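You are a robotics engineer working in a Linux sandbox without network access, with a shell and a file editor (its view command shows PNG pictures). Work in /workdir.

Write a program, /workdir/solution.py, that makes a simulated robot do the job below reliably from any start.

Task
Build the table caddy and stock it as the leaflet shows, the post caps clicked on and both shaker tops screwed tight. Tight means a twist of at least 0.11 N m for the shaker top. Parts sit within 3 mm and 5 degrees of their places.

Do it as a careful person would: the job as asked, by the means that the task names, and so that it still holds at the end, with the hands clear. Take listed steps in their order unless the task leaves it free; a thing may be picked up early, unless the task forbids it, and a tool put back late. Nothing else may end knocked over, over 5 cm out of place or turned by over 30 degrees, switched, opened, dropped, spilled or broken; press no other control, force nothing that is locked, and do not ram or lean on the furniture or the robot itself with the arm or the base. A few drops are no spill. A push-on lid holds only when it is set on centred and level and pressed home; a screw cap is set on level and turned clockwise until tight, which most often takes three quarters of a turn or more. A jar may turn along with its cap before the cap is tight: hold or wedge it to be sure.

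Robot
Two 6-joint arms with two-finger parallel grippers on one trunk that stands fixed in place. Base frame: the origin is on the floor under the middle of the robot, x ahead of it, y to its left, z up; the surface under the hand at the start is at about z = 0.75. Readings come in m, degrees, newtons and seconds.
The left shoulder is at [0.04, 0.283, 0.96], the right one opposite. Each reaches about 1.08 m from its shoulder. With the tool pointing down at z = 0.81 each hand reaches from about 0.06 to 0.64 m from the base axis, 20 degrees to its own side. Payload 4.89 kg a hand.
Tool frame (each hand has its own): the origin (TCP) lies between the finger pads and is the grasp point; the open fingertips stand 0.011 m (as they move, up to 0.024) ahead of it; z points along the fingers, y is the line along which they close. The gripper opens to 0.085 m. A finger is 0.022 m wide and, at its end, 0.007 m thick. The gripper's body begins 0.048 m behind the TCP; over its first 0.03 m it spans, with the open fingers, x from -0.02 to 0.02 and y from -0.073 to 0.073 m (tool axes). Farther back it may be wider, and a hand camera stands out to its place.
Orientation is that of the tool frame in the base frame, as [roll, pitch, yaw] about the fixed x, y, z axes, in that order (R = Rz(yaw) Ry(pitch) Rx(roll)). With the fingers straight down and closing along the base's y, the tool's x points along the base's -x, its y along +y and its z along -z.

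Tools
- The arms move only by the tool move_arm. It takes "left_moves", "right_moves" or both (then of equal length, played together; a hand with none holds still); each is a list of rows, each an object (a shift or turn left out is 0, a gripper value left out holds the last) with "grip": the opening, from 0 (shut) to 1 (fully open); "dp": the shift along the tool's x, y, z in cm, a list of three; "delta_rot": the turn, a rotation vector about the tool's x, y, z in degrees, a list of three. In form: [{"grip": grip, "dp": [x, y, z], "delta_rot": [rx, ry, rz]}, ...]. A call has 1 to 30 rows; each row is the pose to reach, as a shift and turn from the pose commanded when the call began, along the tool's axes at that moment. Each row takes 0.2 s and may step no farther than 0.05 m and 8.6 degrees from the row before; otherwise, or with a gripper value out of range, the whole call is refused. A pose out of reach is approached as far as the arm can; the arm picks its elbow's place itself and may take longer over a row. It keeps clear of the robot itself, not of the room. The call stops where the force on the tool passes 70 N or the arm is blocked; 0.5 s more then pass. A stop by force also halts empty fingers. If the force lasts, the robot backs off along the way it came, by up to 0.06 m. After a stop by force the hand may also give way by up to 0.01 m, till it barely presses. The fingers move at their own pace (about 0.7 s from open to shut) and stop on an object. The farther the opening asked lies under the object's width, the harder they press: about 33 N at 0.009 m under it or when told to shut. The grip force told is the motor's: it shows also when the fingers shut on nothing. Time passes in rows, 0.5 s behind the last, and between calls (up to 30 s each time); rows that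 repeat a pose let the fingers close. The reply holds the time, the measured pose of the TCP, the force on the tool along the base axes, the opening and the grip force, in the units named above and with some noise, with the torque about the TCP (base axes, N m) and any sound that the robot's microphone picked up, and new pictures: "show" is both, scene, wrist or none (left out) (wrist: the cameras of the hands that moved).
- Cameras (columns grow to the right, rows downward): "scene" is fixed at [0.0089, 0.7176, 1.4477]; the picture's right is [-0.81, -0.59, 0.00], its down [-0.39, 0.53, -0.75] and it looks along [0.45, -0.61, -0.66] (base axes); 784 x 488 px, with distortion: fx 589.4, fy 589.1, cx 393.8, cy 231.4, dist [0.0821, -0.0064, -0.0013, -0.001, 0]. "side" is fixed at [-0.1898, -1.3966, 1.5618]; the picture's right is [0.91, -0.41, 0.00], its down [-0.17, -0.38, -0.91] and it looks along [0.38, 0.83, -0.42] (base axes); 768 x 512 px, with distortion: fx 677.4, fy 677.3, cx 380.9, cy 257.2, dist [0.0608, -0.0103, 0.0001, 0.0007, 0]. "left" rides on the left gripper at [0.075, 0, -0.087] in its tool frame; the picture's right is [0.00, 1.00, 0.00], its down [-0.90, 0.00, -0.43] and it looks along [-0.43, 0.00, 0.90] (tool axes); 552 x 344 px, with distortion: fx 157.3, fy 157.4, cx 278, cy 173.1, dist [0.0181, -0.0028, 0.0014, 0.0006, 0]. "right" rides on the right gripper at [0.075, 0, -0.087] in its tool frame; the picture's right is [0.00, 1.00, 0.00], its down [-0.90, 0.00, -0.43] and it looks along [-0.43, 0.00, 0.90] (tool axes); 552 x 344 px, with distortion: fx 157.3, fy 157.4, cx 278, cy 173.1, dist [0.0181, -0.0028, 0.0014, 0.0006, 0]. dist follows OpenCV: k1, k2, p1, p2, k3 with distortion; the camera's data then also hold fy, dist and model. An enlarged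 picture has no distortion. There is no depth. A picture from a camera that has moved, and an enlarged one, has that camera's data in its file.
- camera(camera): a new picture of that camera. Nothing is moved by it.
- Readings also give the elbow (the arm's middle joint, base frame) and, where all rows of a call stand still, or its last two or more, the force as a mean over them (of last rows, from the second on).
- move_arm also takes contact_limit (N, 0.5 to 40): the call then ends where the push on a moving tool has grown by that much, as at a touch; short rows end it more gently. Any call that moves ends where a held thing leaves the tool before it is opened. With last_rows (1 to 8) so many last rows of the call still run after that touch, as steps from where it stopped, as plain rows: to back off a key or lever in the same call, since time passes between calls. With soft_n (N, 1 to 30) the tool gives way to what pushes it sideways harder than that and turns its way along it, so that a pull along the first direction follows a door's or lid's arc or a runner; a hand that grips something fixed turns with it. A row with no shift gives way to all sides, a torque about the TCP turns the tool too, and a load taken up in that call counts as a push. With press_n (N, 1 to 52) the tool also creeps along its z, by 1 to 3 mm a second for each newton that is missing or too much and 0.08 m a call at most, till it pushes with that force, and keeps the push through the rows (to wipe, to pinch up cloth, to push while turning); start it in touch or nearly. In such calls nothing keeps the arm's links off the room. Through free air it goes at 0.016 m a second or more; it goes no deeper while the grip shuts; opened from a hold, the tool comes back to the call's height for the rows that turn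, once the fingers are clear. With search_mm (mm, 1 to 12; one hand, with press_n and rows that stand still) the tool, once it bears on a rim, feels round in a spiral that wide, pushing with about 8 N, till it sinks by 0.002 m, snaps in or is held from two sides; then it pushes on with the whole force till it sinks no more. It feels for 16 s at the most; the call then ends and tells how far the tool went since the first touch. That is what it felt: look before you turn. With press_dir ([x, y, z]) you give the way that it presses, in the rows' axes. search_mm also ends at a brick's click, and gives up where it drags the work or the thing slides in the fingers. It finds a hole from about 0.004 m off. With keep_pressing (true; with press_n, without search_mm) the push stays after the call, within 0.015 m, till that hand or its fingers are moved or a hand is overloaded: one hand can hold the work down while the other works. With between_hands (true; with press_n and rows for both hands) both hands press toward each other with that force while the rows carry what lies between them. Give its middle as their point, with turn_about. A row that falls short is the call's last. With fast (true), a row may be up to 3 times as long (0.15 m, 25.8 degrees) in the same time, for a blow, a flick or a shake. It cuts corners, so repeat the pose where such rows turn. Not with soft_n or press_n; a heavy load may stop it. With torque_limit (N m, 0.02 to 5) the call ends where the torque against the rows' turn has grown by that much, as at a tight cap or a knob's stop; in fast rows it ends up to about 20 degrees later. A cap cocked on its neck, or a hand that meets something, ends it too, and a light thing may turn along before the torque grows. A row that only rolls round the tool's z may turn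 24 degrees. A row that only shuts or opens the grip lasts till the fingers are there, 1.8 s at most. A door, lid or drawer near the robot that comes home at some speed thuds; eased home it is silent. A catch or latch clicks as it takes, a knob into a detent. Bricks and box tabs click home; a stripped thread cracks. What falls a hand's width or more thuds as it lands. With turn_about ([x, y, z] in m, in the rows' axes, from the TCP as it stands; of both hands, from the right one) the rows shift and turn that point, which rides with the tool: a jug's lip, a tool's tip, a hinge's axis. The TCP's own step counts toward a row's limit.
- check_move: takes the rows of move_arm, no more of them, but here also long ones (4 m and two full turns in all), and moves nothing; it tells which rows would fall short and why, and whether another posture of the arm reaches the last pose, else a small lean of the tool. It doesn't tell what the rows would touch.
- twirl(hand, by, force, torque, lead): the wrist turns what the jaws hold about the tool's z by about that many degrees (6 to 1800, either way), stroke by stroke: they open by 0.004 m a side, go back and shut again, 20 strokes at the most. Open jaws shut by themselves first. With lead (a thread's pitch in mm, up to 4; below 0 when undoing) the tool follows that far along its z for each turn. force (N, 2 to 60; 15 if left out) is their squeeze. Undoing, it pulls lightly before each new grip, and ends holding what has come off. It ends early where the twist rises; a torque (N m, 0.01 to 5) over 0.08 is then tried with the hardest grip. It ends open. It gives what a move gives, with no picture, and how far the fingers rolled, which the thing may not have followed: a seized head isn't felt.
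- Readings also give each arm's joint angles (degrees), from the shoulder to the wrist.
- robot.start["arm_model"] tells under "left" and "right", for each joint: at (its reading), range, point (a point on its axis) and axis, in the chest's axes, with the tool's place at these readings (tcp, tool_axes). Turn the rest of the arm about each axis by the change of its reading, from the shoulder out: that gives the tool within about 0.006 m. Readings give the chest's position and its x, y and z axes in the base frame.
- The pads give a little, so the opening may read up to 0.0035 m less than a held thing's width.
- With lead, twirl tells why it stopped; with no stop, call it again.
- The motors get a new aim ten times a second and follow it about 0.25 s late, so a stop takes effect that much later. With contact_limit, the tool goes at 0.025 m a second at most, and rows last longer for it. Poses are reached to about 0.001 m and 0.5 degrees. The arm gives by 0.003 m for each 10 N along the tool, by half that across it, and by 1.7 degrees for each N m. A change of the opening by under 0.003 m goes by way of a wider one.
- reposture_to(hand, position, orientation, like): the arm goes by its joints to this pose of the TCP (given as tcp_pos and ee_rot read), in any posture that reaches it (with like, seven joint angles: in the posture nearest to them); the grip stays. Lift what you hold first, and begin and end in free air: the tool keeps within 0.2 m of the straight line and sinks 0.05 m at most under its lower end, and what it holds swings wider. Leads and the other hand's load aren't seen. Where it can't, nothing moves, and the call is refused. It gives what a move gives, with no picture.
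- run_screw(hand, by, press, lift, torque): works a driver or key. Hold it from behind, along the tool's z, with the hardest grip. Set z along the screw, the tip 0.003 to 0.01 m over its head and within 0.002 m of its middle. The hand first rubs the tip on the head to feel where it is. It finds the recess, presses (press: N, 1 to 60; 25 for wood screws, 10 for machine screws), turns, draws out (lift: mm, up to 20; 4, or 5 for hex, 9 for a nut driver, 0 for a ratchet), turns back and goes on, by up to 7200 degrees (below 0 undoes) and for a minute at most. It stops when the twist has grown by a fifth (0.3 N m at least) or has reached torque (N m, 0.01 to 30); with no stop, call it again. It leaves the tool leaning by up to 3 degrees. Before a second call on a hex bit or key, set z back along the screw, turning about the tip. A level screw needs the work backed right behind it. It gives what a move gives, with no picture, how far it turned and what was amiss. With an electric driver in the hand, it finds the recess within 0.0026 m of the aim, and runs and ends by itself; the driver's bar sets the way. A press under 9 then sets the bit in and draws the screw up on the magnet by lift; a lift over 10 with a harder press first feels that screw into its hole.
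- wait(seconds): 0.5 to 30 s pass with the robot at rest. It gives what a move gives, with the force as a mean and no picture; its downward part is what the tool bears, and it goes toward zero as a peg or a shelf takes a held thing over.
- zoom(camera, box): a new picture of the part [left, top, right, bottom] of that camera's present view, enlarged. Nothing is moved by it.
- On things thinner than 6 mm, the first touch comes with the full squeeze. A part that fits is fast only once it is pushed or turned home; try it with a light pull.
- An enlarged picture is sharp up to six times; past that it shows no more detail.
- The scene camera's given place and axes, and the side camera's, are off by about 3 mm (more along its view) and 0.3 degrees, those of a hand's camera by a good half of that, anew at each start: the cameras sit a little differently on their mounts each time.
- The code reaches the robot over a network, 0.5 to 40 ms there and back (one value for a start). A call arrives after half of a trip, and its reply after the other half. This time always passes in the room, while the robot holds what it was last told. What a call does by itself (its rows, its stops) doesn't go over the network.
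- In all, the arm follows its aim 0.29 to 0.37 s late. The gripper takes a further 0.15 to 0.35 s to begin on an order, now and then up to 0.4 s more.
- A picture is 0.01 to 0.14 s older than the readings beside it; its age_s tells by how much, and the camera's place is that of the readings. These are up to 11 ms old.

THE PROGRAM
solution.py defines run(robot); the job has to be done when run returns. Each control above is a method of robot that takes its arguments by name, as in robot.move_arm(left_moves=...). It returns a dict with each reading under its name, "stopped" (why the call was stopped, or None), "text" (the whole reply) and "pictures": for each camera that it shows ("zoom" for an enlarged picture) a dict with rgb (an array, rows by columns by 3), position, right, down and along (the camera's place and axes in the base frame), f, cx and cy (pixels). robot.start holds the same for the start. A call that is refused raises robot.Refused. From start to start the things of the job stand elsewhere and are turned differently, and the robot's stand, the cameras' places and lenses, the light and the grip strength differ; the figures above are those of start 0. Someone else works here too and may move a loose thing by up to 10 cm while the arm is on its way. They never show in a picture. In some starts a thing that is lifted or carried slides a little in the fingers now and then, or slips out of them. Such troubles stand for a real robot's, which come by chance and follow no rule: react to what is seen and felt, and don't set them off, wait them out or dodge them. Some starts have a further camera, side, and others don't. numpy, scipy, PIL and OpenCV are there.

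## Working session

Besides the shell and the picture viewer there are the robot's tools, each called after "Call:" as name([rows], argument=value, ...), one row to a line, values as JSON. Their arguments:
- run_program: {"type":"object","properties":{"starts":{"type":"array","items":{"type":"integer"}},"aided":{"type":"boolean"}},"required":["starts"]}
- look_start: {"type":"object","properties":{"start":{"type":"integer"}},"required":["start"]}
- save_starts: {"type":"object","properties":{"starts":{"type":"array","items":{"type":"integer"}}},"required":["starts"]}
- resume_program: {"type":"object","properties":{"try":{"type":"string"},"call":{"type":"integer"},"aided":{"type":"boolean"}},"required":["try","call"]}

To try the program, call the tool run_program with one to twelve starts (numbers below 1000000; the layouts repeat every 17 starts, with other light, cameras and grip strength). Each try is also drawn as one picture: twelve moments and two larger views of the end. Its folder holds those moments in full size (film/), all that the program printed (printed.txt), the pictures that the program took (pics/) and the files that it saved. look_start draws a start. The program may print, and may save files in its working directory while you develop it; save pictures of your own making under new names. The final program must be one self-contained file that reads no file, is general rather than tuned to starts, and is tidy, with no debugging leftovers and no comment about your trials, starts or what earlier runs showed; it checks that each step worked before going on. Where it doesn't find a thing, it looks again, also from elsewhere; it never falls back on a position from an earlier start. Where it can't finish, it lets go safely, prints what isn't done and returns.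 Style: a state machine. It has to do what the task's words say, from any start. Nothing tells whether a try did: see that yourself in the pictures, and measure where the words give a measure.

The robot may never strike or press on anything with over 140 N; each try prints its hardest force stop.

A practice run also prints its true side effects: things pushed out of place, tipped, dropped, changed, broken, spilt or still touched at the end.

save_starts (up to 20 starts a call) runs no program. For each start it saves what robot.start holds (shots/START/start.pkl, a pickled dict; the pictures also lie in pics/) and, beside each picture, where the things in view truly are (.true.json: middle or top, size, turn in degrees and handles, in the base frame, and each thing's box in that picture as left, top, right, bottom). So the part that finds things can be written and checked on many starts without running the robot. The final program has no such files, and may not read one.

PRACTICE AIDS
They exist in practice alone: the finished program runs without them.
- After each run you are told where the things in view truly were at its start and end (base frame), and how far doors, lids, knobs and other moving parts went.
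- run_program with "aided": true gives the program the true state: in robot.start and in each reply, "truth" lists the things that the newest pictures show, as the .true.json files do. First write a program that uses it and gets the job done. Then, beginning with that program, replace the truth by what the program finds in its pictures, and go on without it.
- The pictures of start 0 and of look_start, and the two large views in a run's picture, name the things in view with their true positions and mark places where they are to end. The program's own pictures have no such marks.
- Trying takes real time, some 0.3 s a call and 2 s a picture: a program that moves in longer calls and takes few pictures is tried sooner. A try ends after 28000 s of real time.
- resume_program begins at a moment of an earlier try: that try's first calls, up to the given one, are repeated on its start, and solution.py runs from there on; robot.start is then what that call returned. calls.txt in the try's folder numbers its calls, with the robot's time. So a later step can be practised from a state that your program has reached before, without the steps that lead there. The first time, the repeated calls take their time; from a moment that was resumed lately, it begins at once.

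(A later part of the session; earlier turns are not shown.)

```bash
cd /workdir; cat dev/src/50_arm.py; cat dev/core0.py; cat dev/m_base.py; cat dev/lib0.py; cat dev/mont.py dev/rect.py
```

```text
# ---------------------------------------------------------------------- arms

OPEN = 0.085
CAMERA = frame(unit([-0.9026, 0, -0.4305]), unit([-0.4305, 0, 0.9026]), (0.075, 0, -0.087))


def fingertip(width):
    """How far the fingertips stand ahead of the TCP at this opening."""
    return np.sqrt(0.0575 ** 2 - (0.037 - (0.0854 - width) / 2) ** 2) - 0.033


class Arm:
    """One arm: its kinematics, and moves along paths given in the base frame."""

    LIMITS = np.array([(-120, 120), (-80, 100), (18, 152), (-50, 255), (28, 152), (-170, 170)])

    def __init__(self, link, name):
        self.link, self.name, self.side = link, name, 1 if name == "left" else -1
        model = link.readings["arm_model"][name]
        points, axis = np.array(model["point"]) + link.readings["chest position"], np.array(model["axis"][1])
        self.shoulder = points[0]
        self.upper, self.fore = (norm(np.cross(points[b] - points[a], axis)) for a, b in ((1, 3), (3, 4)))
        self.offset = (points[5] - points[0]) @ axis
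        self.knuckle = norm((points[6] - points[5])[:2])
        self.hand = points[5, 2] - link.readings[name + "_tcp_pos"][2]
        self.aim, self.aim_known = self.tcp, False
        self.mount = np.zeros(6)
        self.load = None

    def reading(self, what):
        return np.array(self.link.readings[f"{self.name}_{what}"], float)

    @property
    def tcp(self):
        return pose(Rotation.from_euler("xyz", self.reading("ee_rot"), degrees=True).as_matrix(), self.reading("tcp_pos"))

    @property
    def width(self):
        return float(self.reading("gripper_width"))

    def posture(self, T):
        """Joint angles (degrees) for tool poses, and points along the arm from elbow to wrist."""
        z = T[..., :3, 2]
        wrist = T[..., :3, 3] - self.hand * z
        out = wrist - self.shoulder
        swivel = np.arctan2(out[..., 1], out[..., 0]) - np.arcsin(np.clip(self.offset / norm(out[..., :2]), -1, 1))
        ahead = np.stack([np.cos(swivel), np.sin(swivel), 0 * swivel], -1)
        across = np.cross(Z, ahead)
        link = unit(np.cross(z, across))
        r, h = np.sum((out - self.knuckle * link) * ahead, -1), (out - self.knuckle * link)[..., 2]
        bend = np.arccos(np.clip((r * r + h * h - self.upper ** 2 - self.fore ** 2) / (2 * self.upper * self.fore), -1, 1))
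        lean = np.arctan2(r, h) - np.arctan2(self.fore * np.sin(bend), self.upper + self.fore * np.cos(bend))
        pitch = lean + bend + np.arctan2(link[..., 2], np.sum(link * ahead, -1))
        splay = math.pi / 2 + self.side * np.arcsin(np.clip(np.sum(z * across, -1), -1, 1))
        back = -T[..., :3, 0]
        roll = self.side * np.arctan2(-np.sum(np.cross(link, back) * z, -1), np.sum(link * back, -1))
        elbow = self.shoulder + self.upper * (np.sin(lean)[..., None] * ahead + np.cos(lean)[..., None] * Z)
        inner = wrist - self.knuckle * link
        chain = np.stack([elbow, inner - self.offset * across, inner, wrist], -2)
        return np.degrees(np.stack([-self.side * swivel, lean, bend, pitch, splay, roll], -1)), chain

    def slack(self, T):
        """Degrees to the nearest joint limit; below 0 where a pose is out of reach or near the trunk."""
        joints, chain = self.posture(T)
        slack = np.minimum(joints - self.LIMITS[:, 0], self.LIMITS[:, 1] - joints).min(-1)
        low = chain[..., 1:, :]
        return np.where(np.all(low[..., 0] > np.where(low[..., 2] < 1.08, 0.21, 0.13), -1), slack, -1)

    def arc(self, A, B):
        """Poses along the straight line from A to B, turning the way that the wrist allows."""
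        ends = self.posture(np.stack([A, B]))[0][:, 5]
        tip = swing(A[:3, 2], B[:3, 2])
        count = 1 + int(max(norm(B[:3, 3] - A[:3, 3]) / 0.015, abs(ends[1] - ends[0]) / 4, norm(tip) / 0.05))
        share = np.arange(1, count + 1)[:, None] / count
        path = pose(rotation(share * tip) @ A[:3, :3], A[:3, 3] + share * (B[:3, 3] - A[:3, 3]))
        roll = ends[0] + share[:, 0] * (ends[1] - ends[0])
        return path @ spin(Z, self.side * (self.posture(path)[0][:, 5] - roll))

    def _rows(self, path, step):
        """The poses of a path, respaced to rows of at most step metres and 8 degrees."""
        path = np.concatenate([[self.aim], path])
        cost = np.maximum(norm(np.diff(path[:, :3, 3], axis=0)) / step, angle_between(path[:-1], path[1:]) / 8)
        marks = np.concatenate([[0], np.cumsum(cost + 1e-9)])
        places = np.interp(np.linspace(0, marks[-1], 1 + math.ceil(marks[-1]))[1:], marks, np.arange(len(path)))
        starts = np.minimum(places.astype(int), len(path) - 2)
        return [blend(path[k], path[k + 1], place - k) for k, place in zip(starts, places)]

    def row(self, T):
        local = inv(self.aim) @ T
        return {"dp": list(local[:3, 3] * 100), "delta_rot": list(np.degrees(turn_between(np.eye(4), local)))}

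    def play(self, poses, width=None, **options):
        """One row for each pose.  Tells whether the move ran to its end."""
        for first in range(0, len(poses), 30):
            part, before = poses[first:first + 30], self.aim
            rows = [self.row(T) for T in part]
            if width is not None:
                rows[0]["grip"] = float(np.clip(width / OPEN, 0, 1))
            reply = self.link.call("move_arm", **{self.name + "_moves": rows}, **options)
            self.aim = part[-1]
            if reply["stopped"] or "press_n" in options:
                self._recover_aim(before, "press_n" in options or "contact_limit" in options)
            if reply["stopped"]:
                return False
        return True

    def _recover_aim(self, before, straight):
        """After a stop the aim is only known to lie on the line of the move, or near the tool."""
        way = self.aim[:3, 2] if norm(self.aim[:3, 3] - before[:3, 3]) < 1e-4 else unit(self.aim[:3, 3] - before[:3, 3])
        on_line = moved(self.aim, way * (way @ (self.tcp - self.aim)[:3, 3]))
        near = norm((on_line - self.tcp)[:3, 3]) < 2.5 * MM and angle_between(on_line, self.tcp) < 1.5
        self.aim, self.aim_known = on_line if straight and near else self.tcp, False

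    def follow(self, *legs, width=None, step=0.045, rest=1, **options):
        """Move along the legs (poses, or stacks of poses), passing through the end of each."""
        poses, start = [], self.aim
        for leg in legs:
            poses += self._rows(np.reshape(leg, (-1, 4, 4)), step)
            self.aim = poses[-1]
        self.aim = start
        return self.play(poses + poses[-1:] * rest, width, **options)

    def grip(self, width):
        self.play([self.aim], width)
        return self.width

    def sync(self):
        """In free air: make the aim exactly known again, by naming a pose outright."""
        if not self.aim_known:
            T = self.tcp
            try:
                reply = self.link.call(
                    "reposture_to", hand=self.name, position=list(T[:3, 3]), like=list(self.reading("joint angles")),
                    orientation=list(Rotation.from_matrix(T[:3, :3]).as_euler("xyz", degrees=True)))
                self.aim, self.aim_known = T, not reply["stopped"]
            except self.link.robot.Refused:
                self.aim = T

    def can_follow(self, poses):
        reply = self.link.call("check_move", **{self.name + "_moves": [self.row(T) for T in poses]})
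        return not any("fall short" in key for key in reply)


class Link:
    """The calls to the robot, with the newest readings and what was heard."""

    def __init__(self, robot):
        self.robot, self.readings, self.text = robot, dict(robot.start), ""

    def call(self, name, **arguments):
        reply = getattr(self.robot, name)(**arguments)
        self.readings.update(reply)
        self.text = reply["text"]
        return reply

import numpy as np, cv2, math
from scipy.spatial.transform import Rotation as Rot
MM=1e-3
X,Y,Z=np.eye(3)
def unit(v): return v/(np.linalg.norm(v,axis=-1,keepdims=True)+1e-12)
def turn(v): return cv2.Rodrigues(np.asarray(v,float))[0]
def rz(a): return turn(Z*math.radians(a))
class View:
    def __init__(s,pic,mount):
        s.rgb=pic['rgb']; s.img=cv2.GaussianBlur(np.sqrt(s.rgb.astype(np.float32)+8),(0,0),0.8)
        u,_,vt=np.linalg.svd(np.array([pic['right'],pic['down'],pic['along']]).T); s.R0=u@vt
        s.c0=np.array(pic['position']); s.f=pic['f']; s.pp=np.array([pic['cx'],pic['cy']]); s.mount=mount
    @property
    def R(s): return s.R0@turn(s.mount[3:])
    @property
    def c(s): return s.c0+s.R0@s.mount[:3]
    def project(s,P):
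        q=(P-s.c)@s.R; return s.f*q[...,:2]/np.maximum(q[...,2:],1e-3)+s.pp
class Shape:
    def __init__(s,step=2): s.e=[]; s.solids=[]; s.step=step
    def line(s,a,b,A,B,r=0.3,n=None):
        a,b,A,B=(np.array(v,float) for v in (a,b,A,B))
        n=n or max(2,int(np.linalg.norm(b-a)/s.step))
        k=(A+B)/(1+A@B)
        for t in (np.arange(n)+1)/(n+1): s.e.append([*((a+t*(b-a)-r*k)*MM),*unit(b-a),*A,*B,r*MM])
    def ring(s,c,rad,A,B,r=0.3,n=36):
        for t in np.arange(n)*360/n:
            R=rz(t); a=R@unit(np.array([A[0],0,A[1]],float)); b=R@unit(np.array([B[0],0,B[1]],float))
            s.e.append([*((np.array(c)+R@X*rad-r*(a+b)/(1+a@b))*MM),*(R@Y),*a,*b,r*MM])
    def side(s,c,rad,z0,z1,n=6):
        for k in range(4):
            A,B=rz(90*k)@X,rz(90*k+90)@X; o=np.array([c[0],c[1],0])+rad*(A+B)
            s.line(o+Z*z0,o+Z*z1,A,B,rad,n)
    def box(s,lo,hi,r=0.3,n=(8,8,8),edges=True,bottom=True):
        lo,hi=np.minimum(lo,hi).astype(float),np.maximum(lo,hi).astype(float)
        s.solids.append((0,(lo+hi)/2*MM,(hi-lo)/2*MM))
        if not edges: return
        E=np.eye(3)
        for k in range(3):
            i,j=(k+1)%3,(k+2)%3
            for si in(-1,1):
                for sj in(-1,1):
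                    a=lo.copy(); a[i]=hi[i] if si>0 else lo[i]; a[j]=hi[j] if sj>0 else lo[j]; b=a.copy(); b[k]=hi[k]
                    if not bottom and k<2 and a[2]==lo[2]: continue
                    s.line(a,b,si*E[i],sj*E[j],r,n[k])
    def cyl(s,c,rad,z0,z1): s.solids.append((1,np.array([c[0],c[1],(z0+z1)/2])*MM,np.array([rad,rad,(z1-z0)/2])*MM))
    def done(s):
        e=np.array(s.e); s.P,s.T,s.A,s.B,s.r=e[:,:3],e[:,3:6],e[:,6:9],e[:,9:12],e[:,12]; return s
    def contour(s,eye):
        v=eye-s.P; a=(s.A*v).sum(1)>s.r; b=(s.B*v).sum(1)>s.r
        mid=unit(s.A+s.B); n=unit(np.cross(s.T,v)); n*=np.sign((n*mid).sum(1))[:,None]
        sil=a!=b; n=np.where(sil[:,None],n,mid)
        return s.P+s.r[:,None]*n,n,sil|(a&b&(s.r<0.002)),sil
    def hides(s,eye,P):
        out=np.zeros(len(P),bool); d=eye-P; d=np.where(abs(d)<1e-9,1e-9,d)
        for kind,c,h in s.solids:
            o=P-c; h=h-0.0002
            t0,t1=(-h-o)/d,(h-o)/d; lo,hi=np.minimum(t0,t1),np.maximum(t0,t1)
            if kind:
                a=(d[:,:2]**2).sum(1); b=(o[:,:2]*d[:,:2]).sum(1); q=b*b-a*((o[:,:2]**2).sum(1)-h[0]**2)
                r=np.sqrt(np.maximum(q,0)); lo[:,0]=(-b-r)/a; hi[:,0]=(-b+r)/a
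            out|=np.maximum(lo.max(1),0)<np.minimum(hi.min(1),1)
        return out
def profile(view,uv,n,L):
    s=np.arange(-L-1,L+2,dtype=np.float32); t=np.stack([-n[:,1],n[:,0]],1); acc=0
    for k in(-1.5,0,1.5):
        g=(uv[:,None]+k*t[:,None]+s[None,:,None]*n[:,None]).astype(np.float32)
        acc=acc+cv2.remap(view.img,g[...,0],g[...,1],cv2.INTER_LINEAR,borderMode=cv2.BORDER_REPLICATE)
    return np.linalg.norm(acc[:,2:]-acc[:,:-2],axis=2)/6
def measure(view,shape,R,p,L):
    eye=R.T@(view.c-p); P,n,ok,sil=shape.contour(eye)
    ok&=~shape.hides(eye,P+n*0.0004)
    W=P@R.T+p; uv=view.project(W); h,w=view.rgb.shape[:2]
    ok&=(uv[:,0]>3)&(uv[:,0]<w-4)&(uv[:,1]>3)&(uv[:,1]<h-4)
    i=np.flatnonzero(ok)
    if not len(i): return None
    t=unit(view.project(W[i]+shape.T[i]@R.T*1e-3)-uv[i]); nn=np.stack([-t[:,1],t[:,0]],1)
    g=profile(view,uv[i],nn,L+1); m=g[:,1:-1]; pk=(m>g[:,:-2])&(m>=g[:,2:])
    off=np.arange(-L,L+1)+np.clip(0.5*(g[:,:-2]-g[:,2:])/np.minimum(g[:,:-2]-2*m+g[:,2:],-1e-6),-.5,.5)
    return i,uv[i],nn,off,pk*m*m/(m*m+0.25**2)
def fit(build,x0,views,sig,Ls=(12,8,5,3,3),verbose=True):
    """build(x)->(shape,R,p); sets mounts itself. sig: prior sigmas"""
    x=np.array(x0,float); sig=np.array(sig,float)
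    for L in Ls:
        sh,R,p=build(x); M=[(v,measure(v,sh,R,p,L)) for v in views]; M=[(v,m) for v,m in M if m]
        def pred(x):
            sh,R,p=build(x); return np.concatenate([((v.project(sh.contour(R.T@(v.c-p))[0][m[0]]@R.T+p)-m[1])*m[2]).sum(1) for v,m in M])
        J=np.stack([pred(x+np.eye(len(x))[k]*sig[k]*0.01)/0.01 for k in range(len(x))],1)
        off=np.vstack([m[3] for v,m in M]); w=np.vstack([m[4] for v,m in M]); d=np.zeros(len(x))
        for sg in np.geomspace(L/2,max(0.7,L/5),10):
            e=off-(J@d)[:,None]; q=w*np.exp(-e*e/2/sg**2); tot=q.sum(1); tgt=(q*off).sum(1)/(tot+1e-9); ww=tot/(tot+0.2)/sg**2
            H=J.T@(J*ww[:,None])+np.eye(len(x)); d=np.linalg.solve(H,J.T@(ww*tgt)-(x-x0)/sig)
        x=x+d*sig
    build(x)
    if verbose: print('n',len(w),'support %.2f'%np.mean(tot),'rms %.2f'%np.sqrt(np.average((tgt-J@d)**2,weights=ww)))
    return x,np.sqrt(np.diag(np.linalg.inv(H)))*sig
def overlay(view,shape,R,p,k=2,gamma=0.7):
    im=cv2.resize((255*(view.rgb/255.)**gamma).astype(np.uint8),None,fx=k,fy=k,interpolation=cv2.INTER_CUBIC)
    m=measure(view,shape,R,p,2)
    if m:
        for uv in m[1]: cv2.circle(im,tuple(int(a) for a in((uv+.5)*k-.5)*16),12*k//2+4,(0,255,255),-1,cv2.LINE_AA,4)
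    return im
import sys;sys.path.insert(0,'/workdir/dev')
from core0 import *
from mont import *
S=pickle.load(open('runs/006_start0/shots.pkl','rb'))
mount=np.zeros(6); V=[View(s,mount) for s in S]
names='x y yaw z  px py hw gw gd ph zt sr sh L W'.split()
x0=[0.48,0.125,-90.4,0.75, 114,54.5,9,3,5,16,72,3.6,81,125,66]+[0]*6
sig=[.002,.002,1,.002, 0.01,1,1,.5,.5,2,2,.2,1,1,1]+[.003]*3+[.004]*3
def build(x):
    px,py,hw,gw,gd,ph,zt,sr,shh,L,W=x[4:15]; mount[:]=x[15:]
    s=Shape(); s.box([-L,-W,0],[L,W,ph],1.0,(50,30,2),bottom=False)
    for a in(-1,1):
        for b in(-1,1):
            f=lambda u,v,z:[a*(px+u),b*(py+v),z]
            s.box(f(gd-hw,gd-hw,ph),f(hw,hw,zt),n=(5,5,14),bottom=False)
            s.box(f(-hw,gw,ph),f(gd-hw,hw,zt),n=(3,3,14),bottom=False)
            s.box(f(gw,-hw,ph),f(hw,gd-hw,zt),n=(3,3,14),bottom=False)
            s.box(f(-hw,-hw,ph),f(-gw,-gw,zt),n=(3,3,14),bottom=False)
            c=f(0,0,shh); s.cyl(c,sr,zt,shh); s.side(c,sr,zt,shh-1.5,3); s.ring(c,sr,(1,0),(0,1),1.9,16)
    return s.done(),rz(x[2]),np.array([x[0],x[1],x[3]])
x,e=fit(build,x0,V,sig,(14,10,6,4,3,3))
for n,a,b in zip(names+['m']*6,x,e): print(n,round(a,5),round(b,5))
sh,R,p=build(x)
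mont([overlay(V[i],sh,R,p,1) for i in (1,6,16,17,21,27)],3,'tmp/a.png')
import numpy as np, pickle, time, math
from scipy.spatial.transform import Rotation as Rot
def rz(a): return Rot.from_euler('z',a,degrees=True).as_matrix()
def ry(a): return Rot.from_euler('y',a,degrees=True).as_matrix()
def rx(a): return Rot.from_euler('x',a,degrees=True).as_matrix()
DOWN=np.diag([-1.,1,-1])
class B:
    def __init__(s,robot):
        s.r=robot; s.last=robot.start; s.shots=[]
    def call(s,name,**k):
        t=time.time(); r=getattr(s.r,name)(**k); s.last={**s.last,**r}; s.dt=time.time()-t; return r
    def pose(s,h):
        return np.array(s.last[h+'_tcp_pos']),Rot.from_euler('xyz',s.last[h+'_ee_rot'],degrees=True).as_matrix()
    def go(s,h,p,R=None,grip=None,step=0.04,hold=0,**k):
        p=np.array(p,float)
        while True:
            p0,R0=s.pose(h)
            if R is None: R=R0
            d=R0.T@(p-p0)*100; w=np.degrees(Rot.from_matrix(R0.T@R).as_rotvec())
            n=max(1,math.ceil(np.linalg.norm(d)/100/step),math.ceil(np.linalg.norm(w)/8))
            rows=[dict(dp=list(d*i/n),delta_rot=list(w*i/n)) for i in range(1,n+1)]
            rows+=[dict(rows[-1]) for _ in range(hold)]
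            if grip is not None: rows[0]['grip']=grip
            r=s.call('move_arm',**{h+'_moves':rows[:30]},**k)
            if n<=30 or r['stopped']: return r
    def fine(s,h,p,R,n=2):
        s.go(h,p,R,hold=2)
        for i in range(n-1): s.go(h,p,R,hold=1)
    def grip(s,h,w):
        return s.call('move_arm',**{h+'_moves':[dict(grip=min(1,w/0.085))]})
    def show(s,h,tag=''):
        l=s.last; print(tag,l['clock'],l[h+'_tcp_pos'],l[h+'_ee_rot'],'F',l[h+'_contact_force'],'M',l[h+'_moment'],'w',l[h+'_gripper_width'],l[h+'_grasp_force'],l['stopped'],'dt %.1f'%s.dt)
    def campose(s,h):
        p,R=s.pose(h)
        return p+R@[0.075,0,-0.087], R@np.array([[0,1,0],[-0.9026,0,-0.4305],[-0.4305,0,0.9026]]).T
    def zoom(s,h,P,k,tag=''):
        c,R=s.campose(h); q=R.T@(np.array(P)-c); x=q[:2]/q[2]; x=x*(1+0.018*(x@x))
        u,v=157.3*x+[278,173]
        w,hh=276/k,172/k
        u=np.clip(u,w,552-w); v=np.clip(v,hh,344-hh)
        r=s.call('zoom',camera=h,box=[u-w,v-hh,u+w,v+hh])
        p=dict(r['pictures']['zoom']); p['tag']=tag; p['hand']=h; p['tcp']=s.pose(h); s.shots.append(p); return p
    def look_from(s,h,P,dist,yaw,pitch,off=18):
        """camera sees P at `dist`, `off` degrees above the optical axis"""
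        R=rz(yaw)@ry(-pitch)@DOWN
        a=np.radians(25.5-off); ray=R@np.array([-np.sin(a),0,np.cos(a)])
        c=np.array(P)-dist*ray
        return c-R@[0.075,0,-0.087],R
    def save(s,name='shots.pkl'): pickle.dump(s.shots,open(name,'wb'))
import sys,pickle,numpy as np,cv2
from PIL import Image
def mont(ims,cols,out,scale=1,gamma=1):
    h=max(i.shape[0] for i in ims); w=max(i.shape[1] for i in ims)
    o=np.zeros((h*-(-len(ims)//cols),w*cols,3),np.uint8)
    for k,i in enumerate(ims):
        o[k//cols*h:k//cols*h+i.shape[0],k%cols*w:k%cols*w+i.shape[1]]=i
    if gamma!=1: o=(255*(o/255.)**gamma).astype(np.uint8)
    if scale!=1: o=cv2.resize(o,None,fx=scale,fy=scale,interpolation=cv2.INTER_AREA if scale<1 else cv2.INTER_CUBIC)
    Image.fromarray(o).save(out)
if __name__=='__main__':
    S=pickle.load(open(sys.argv[1],'rb')); idx=eval(sys.argv[2])
    mont([S[i]['rgb'] for i in idx],int(sys.argv[3]),'/workdir/tmp/a.png',float(sys.argv[4]) if len(sys.argv)>4 else 1,float(sys.argv[5]) if len(sys.argv)>5 else 1)
import numpy as np,cv2
def proj(s,P):
    R=np.array([s['right'],s['down'],s['along']]); q=(P-s['position'])@R.T
    return np.stack([s['f']*q[...,0]/q[...,2]+s['cx'],s['f']*q[...,1]/q[...,2]+s['cy']],-1)
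def rect(s,o,ex,ey,xr,yr,ppm=4,grid=10,gamma=0.6,pr=proj):
    xs=np.arange(xr[0]*ppm,xr[1]*ppm)/ppm; ys=np.arange(yr[0]*ppm,yr[1]*ppm)/ppm
    P=np.array(o)+xs[None,:,None]*np.array(ex)/1000+ys[:,None,None]*np.array(ey)/1000
    uv=pr(s,P).astype(np.float32)
    im=cv2.remap(s['rgb'],uv[...,0],uv[...,1],cv2.INTER_CUBIC)
    im=(255*(im/255.)**gamma).astype(np.uint8)
    if grid:
        ov=im.copy()
        for x in range(-(-xr[0]//grid)*grid,xr[1],grid): cv2.line(ov,((x-xr[0])*ppm,0),((x-xr[0])*ppm,im.shape[0]),(255,0,0) if x==0 else (0,255,255),1)
        for y in range(-(-yr[0]//grid)*grid,yr[1],grid): cv2.line(ov,(0,(y-yr[0])*ppm),(im.shape[1],(y-yr[0])*ppm),(255,0,0) if y==0 else (0,255,255),1)
        im=cv2.addWeighted(im,0.7,ov,0.3,0)
        for x in range(-(-xr[0]//grid)*grid,xr[1],grid):
            if x%(2*grid)==0: cv2.putText(im,str(x),((x-xr[0])*ppm-8,12),0,0.4,(255,0,255),1)
        for y in range(-(-yr[0]//grid)*grid,yr[1],grid): cv2.putText(im,str(y),(0,(y-yr[0])*ppm+4),0,0.4,(255,0,255),1)
    return im
```

View /workdir/start0/pics/000_scene.png

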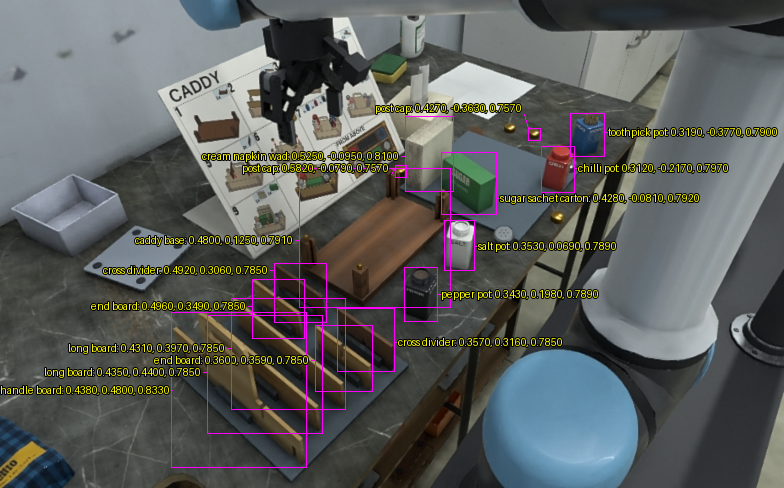

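```bash
cd /workdir; cat dev/m_items.py; python3 -c "
import json
for s in (0,):
    d=json.load(open(f'shots/{s}/pics/000_scene.true.json'))
    for t in (d if isinstance(d,list) else d['things']): print(t)
"; python3 dev/mont.py runs/007_start0/shots.pkl "[0,1,2,3]" 2 1.4 0.8
```

```text
import sys;sys.path.insert(0,'/workdir/dev')
from core0 import *
from mont import *
from rect import rect
S=pickle.load(open('runs/008_start0/shots.pkl','rb'))
ml=np.array(eval(sys.argv[1])); mr=np.zeros(6)
V=[View(s,ml if s['hand']=='left' else mr) for s in S]
pr=lambda s,P:V[s['i']].project(P)
for i,s in enumerate(S): s['i']=i
R=rz(-4.6)
ims=[]
o=np.array([0.438,0.4785,0.758])
ims.append(rect(S[8],o,R@X,-Z,(-140,140),(-160,10),ppm=4,pr=pr,gamma=0.8))
o=np.array([0.357,0.316-0.0025,0.758])
ims.append(rect(S[12],o,R@X,-Z,(-65,205),(-100,10),ppm=4,pr=pr,gamma=0.8))
mont(ims,1,'tmp/a.png')
{'name': 'caddy base', 'centre': [0.48, 0.125, 0.791], 'size': [0.25, 0.132, 0.081], 'yaw': -90.0, 'tilt': 0, 'foot_top_z': [0.75, 0.831], 'box': [299, 168, 450, 307]}
{'name': 'handle board', 'centre': [0.438, 0.48, 0.833], 'size': [0.254, 0.005, 0.15], 'yaw': -5.0, 'tilt': 2, 'foot_top_z': [0.758, 0.908], 'box': [171, 312, 306, 467]}
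{'name': 'long board', 'centre': [0.435, 0.44, 0.785], 'size': [0.219, 0.005, 0.055], 'yaw': -5.0, 'tilt': 0, 'foot_top_z': [0.758, 0.813], 'box': [207, 315, 322, 433]}
{'name': 'end board', 'centre': [0.36, 0.359, 0.785], 'size': [0.1, 0.005, 0.055], 'yaw': -5.0, 'tilt': 0, 'foot_top_z': [0.758, 0.813], 'box': [315, 325, 372, 391]}
{'name': 'cross divider', 'centre': [0.357, 0.316, 0.785], 'size': [0.103, 0.005, 0.055], 'yaw': -5.0, 'tilt': 0, 'foot_top_z': [0.758, 0.813], 'box': [337, 308, 394, 371]}
{'name': 'long board', 'centre': [0.431, 0.397, 0.785], 'size': [0.219, 0.005, 0.055], 'yaw': -5.0, 'tilt': 0, 'foot_top_z': [0.758, 0.813], 'box': [231, 298, 345, 409]}
{'name': 'end board', 'centre': [0.496, 0.349, 0.785], 'size': [0.1, 0.005, 0.055], 'yaw': -5.0, 'tilt': 0, 'foot_top_z': [0.758, 0.813], 'box': [252, 279, 304, 338]}
{'name': 'cross divider', 'centre': [0.492, 0.306, 0.785], 'size': [0.103, 0.005, 0.055], 'yaw': -5.0, 'tilt': 0, 'foot_top_z': [0.758, 0.813], 'box': [274, 263, 326, 322]}
{'name': 'salt pot', 'centre': [0.353, 0.069, 0.789], 'size': [0.041, 0.041, 0.078], 'yaw': 111.0, 'tilt': 0, 'foot_top_z': [0.75, 0.828], 'box': [444, 220, 474, 270]}
{'name': 'pepper pot', 'centre': [0.343, 0.198, 0.789], 'size': [0.041, 0.041, 0.078], 'yaw': 100.0, 'tilt': 0, 'foot_top_z': [0.75, 0.828], 'box': [404, 267, 437, 321]}
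{'name': 'chilli pot', 'centre': [0.312, -0.217, 0.797], 'size': [0.041, 0.041, 0.078], 'yaw': -173.0, 'tilt': 0, 'foot_top_z': [0.758, 0.836], 'box': [541, 146, 574, 192]}
{'name': 'toothpick pot', 'centre': [0.319, -0.377, 0.79], 'size': [0.041, 0.041, 0.08], 'yaw': 61.0, 'tilt': 0, 'foot_top_z': [0.75, 0.83], 'box': [570, 113, 604, 156]}
{'name': 'sugar sachet carton', 'centre': [0.428, -0.081, 0.792], 'size': [0.102, 0.039, 0.068], 'yaw': -16.0, 'tilt': 0, 'foot_top_z': [0.758, 0.826], 'box': [441, 152, 496, 214]}
{'name': 'cream napkin wad', 'centre': [0.525, -0.095, 0.81], 'size': [0.105, 0.105, 0.038], 'yaw': -90.0, 'tilt': 90, 'foot_top_z': [0.758, 0.863], 'box': [405, 116, 453, 191]}
{'name': 'post cap', 'centre': [0.582, -0.079, 0.757], 'size': [0.024, 0.024, 0.015], 'yaw': 101.0, 'tilt': 0, 'foot_top_z': [0.75, 0.765], 'box': [395, 165, 406, 177]}
{'name': 'post cap', 'centre': [0.427, -0.363, 0.757], 'size': [0.024, 0.024, 0.015], 'yaw': -73.0, 'tilt': 0, 'foot_top_z': [0.75, 0.765], 'box': [528, 128, 540, 140]}
```

View /workdir/tmp/a.png

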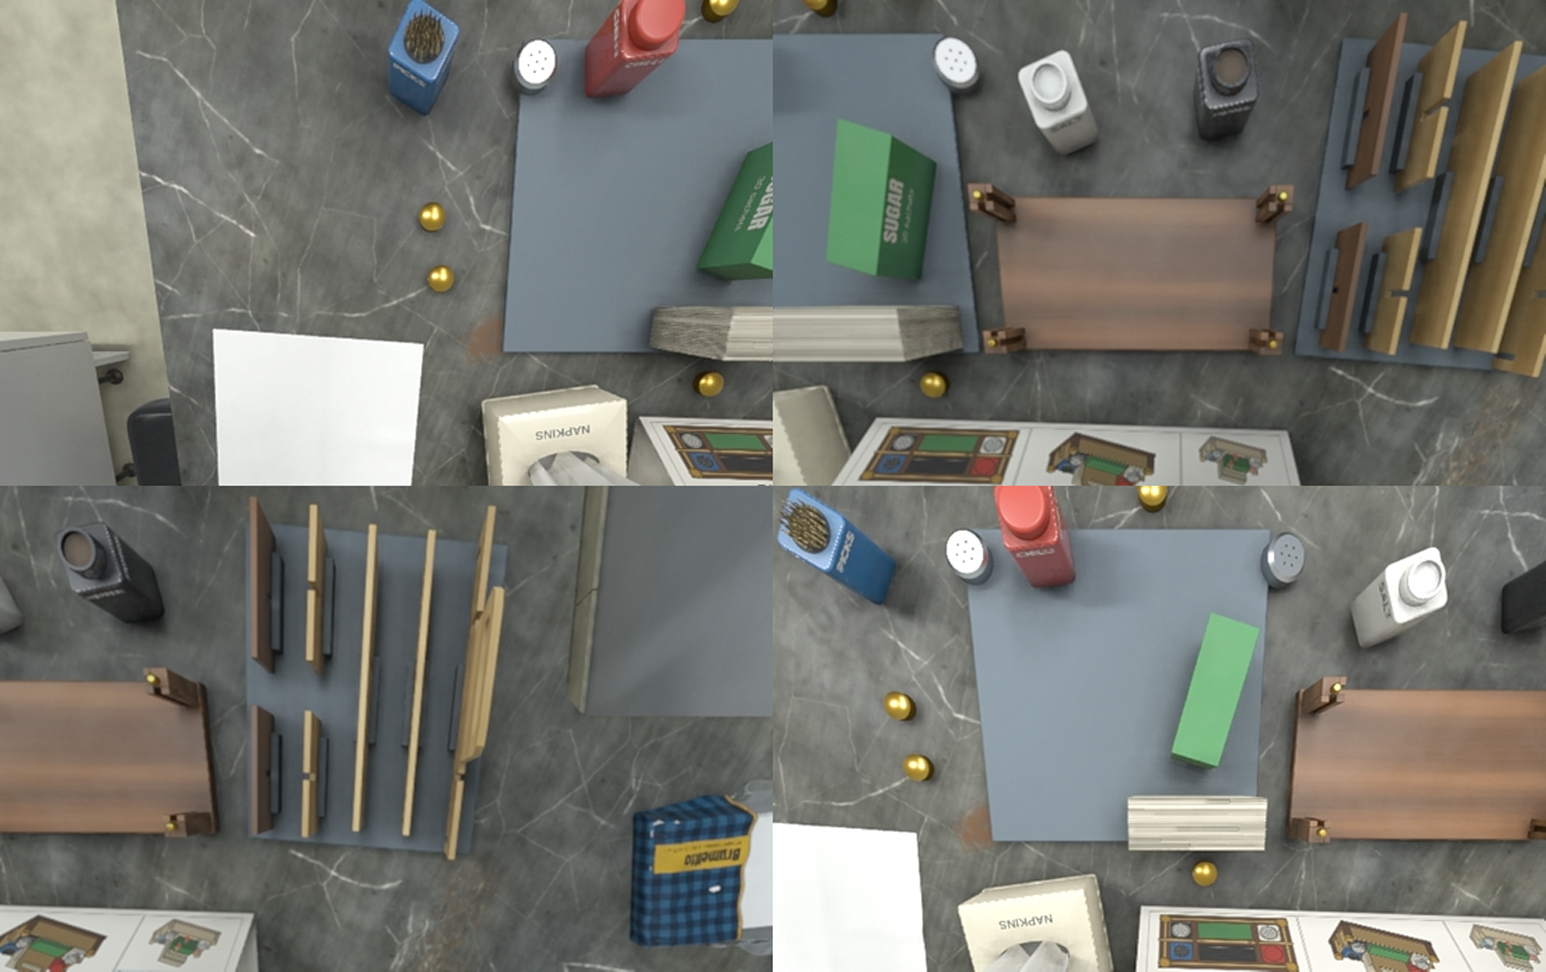

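```bash
cd /workdir; python3 dev/mont.py runs/008_start0/shots.pkl "[0,1,2,4,5,14,15,17,18,20,21,26]" 3 0.9 0.8
```

```text
(no output)
```

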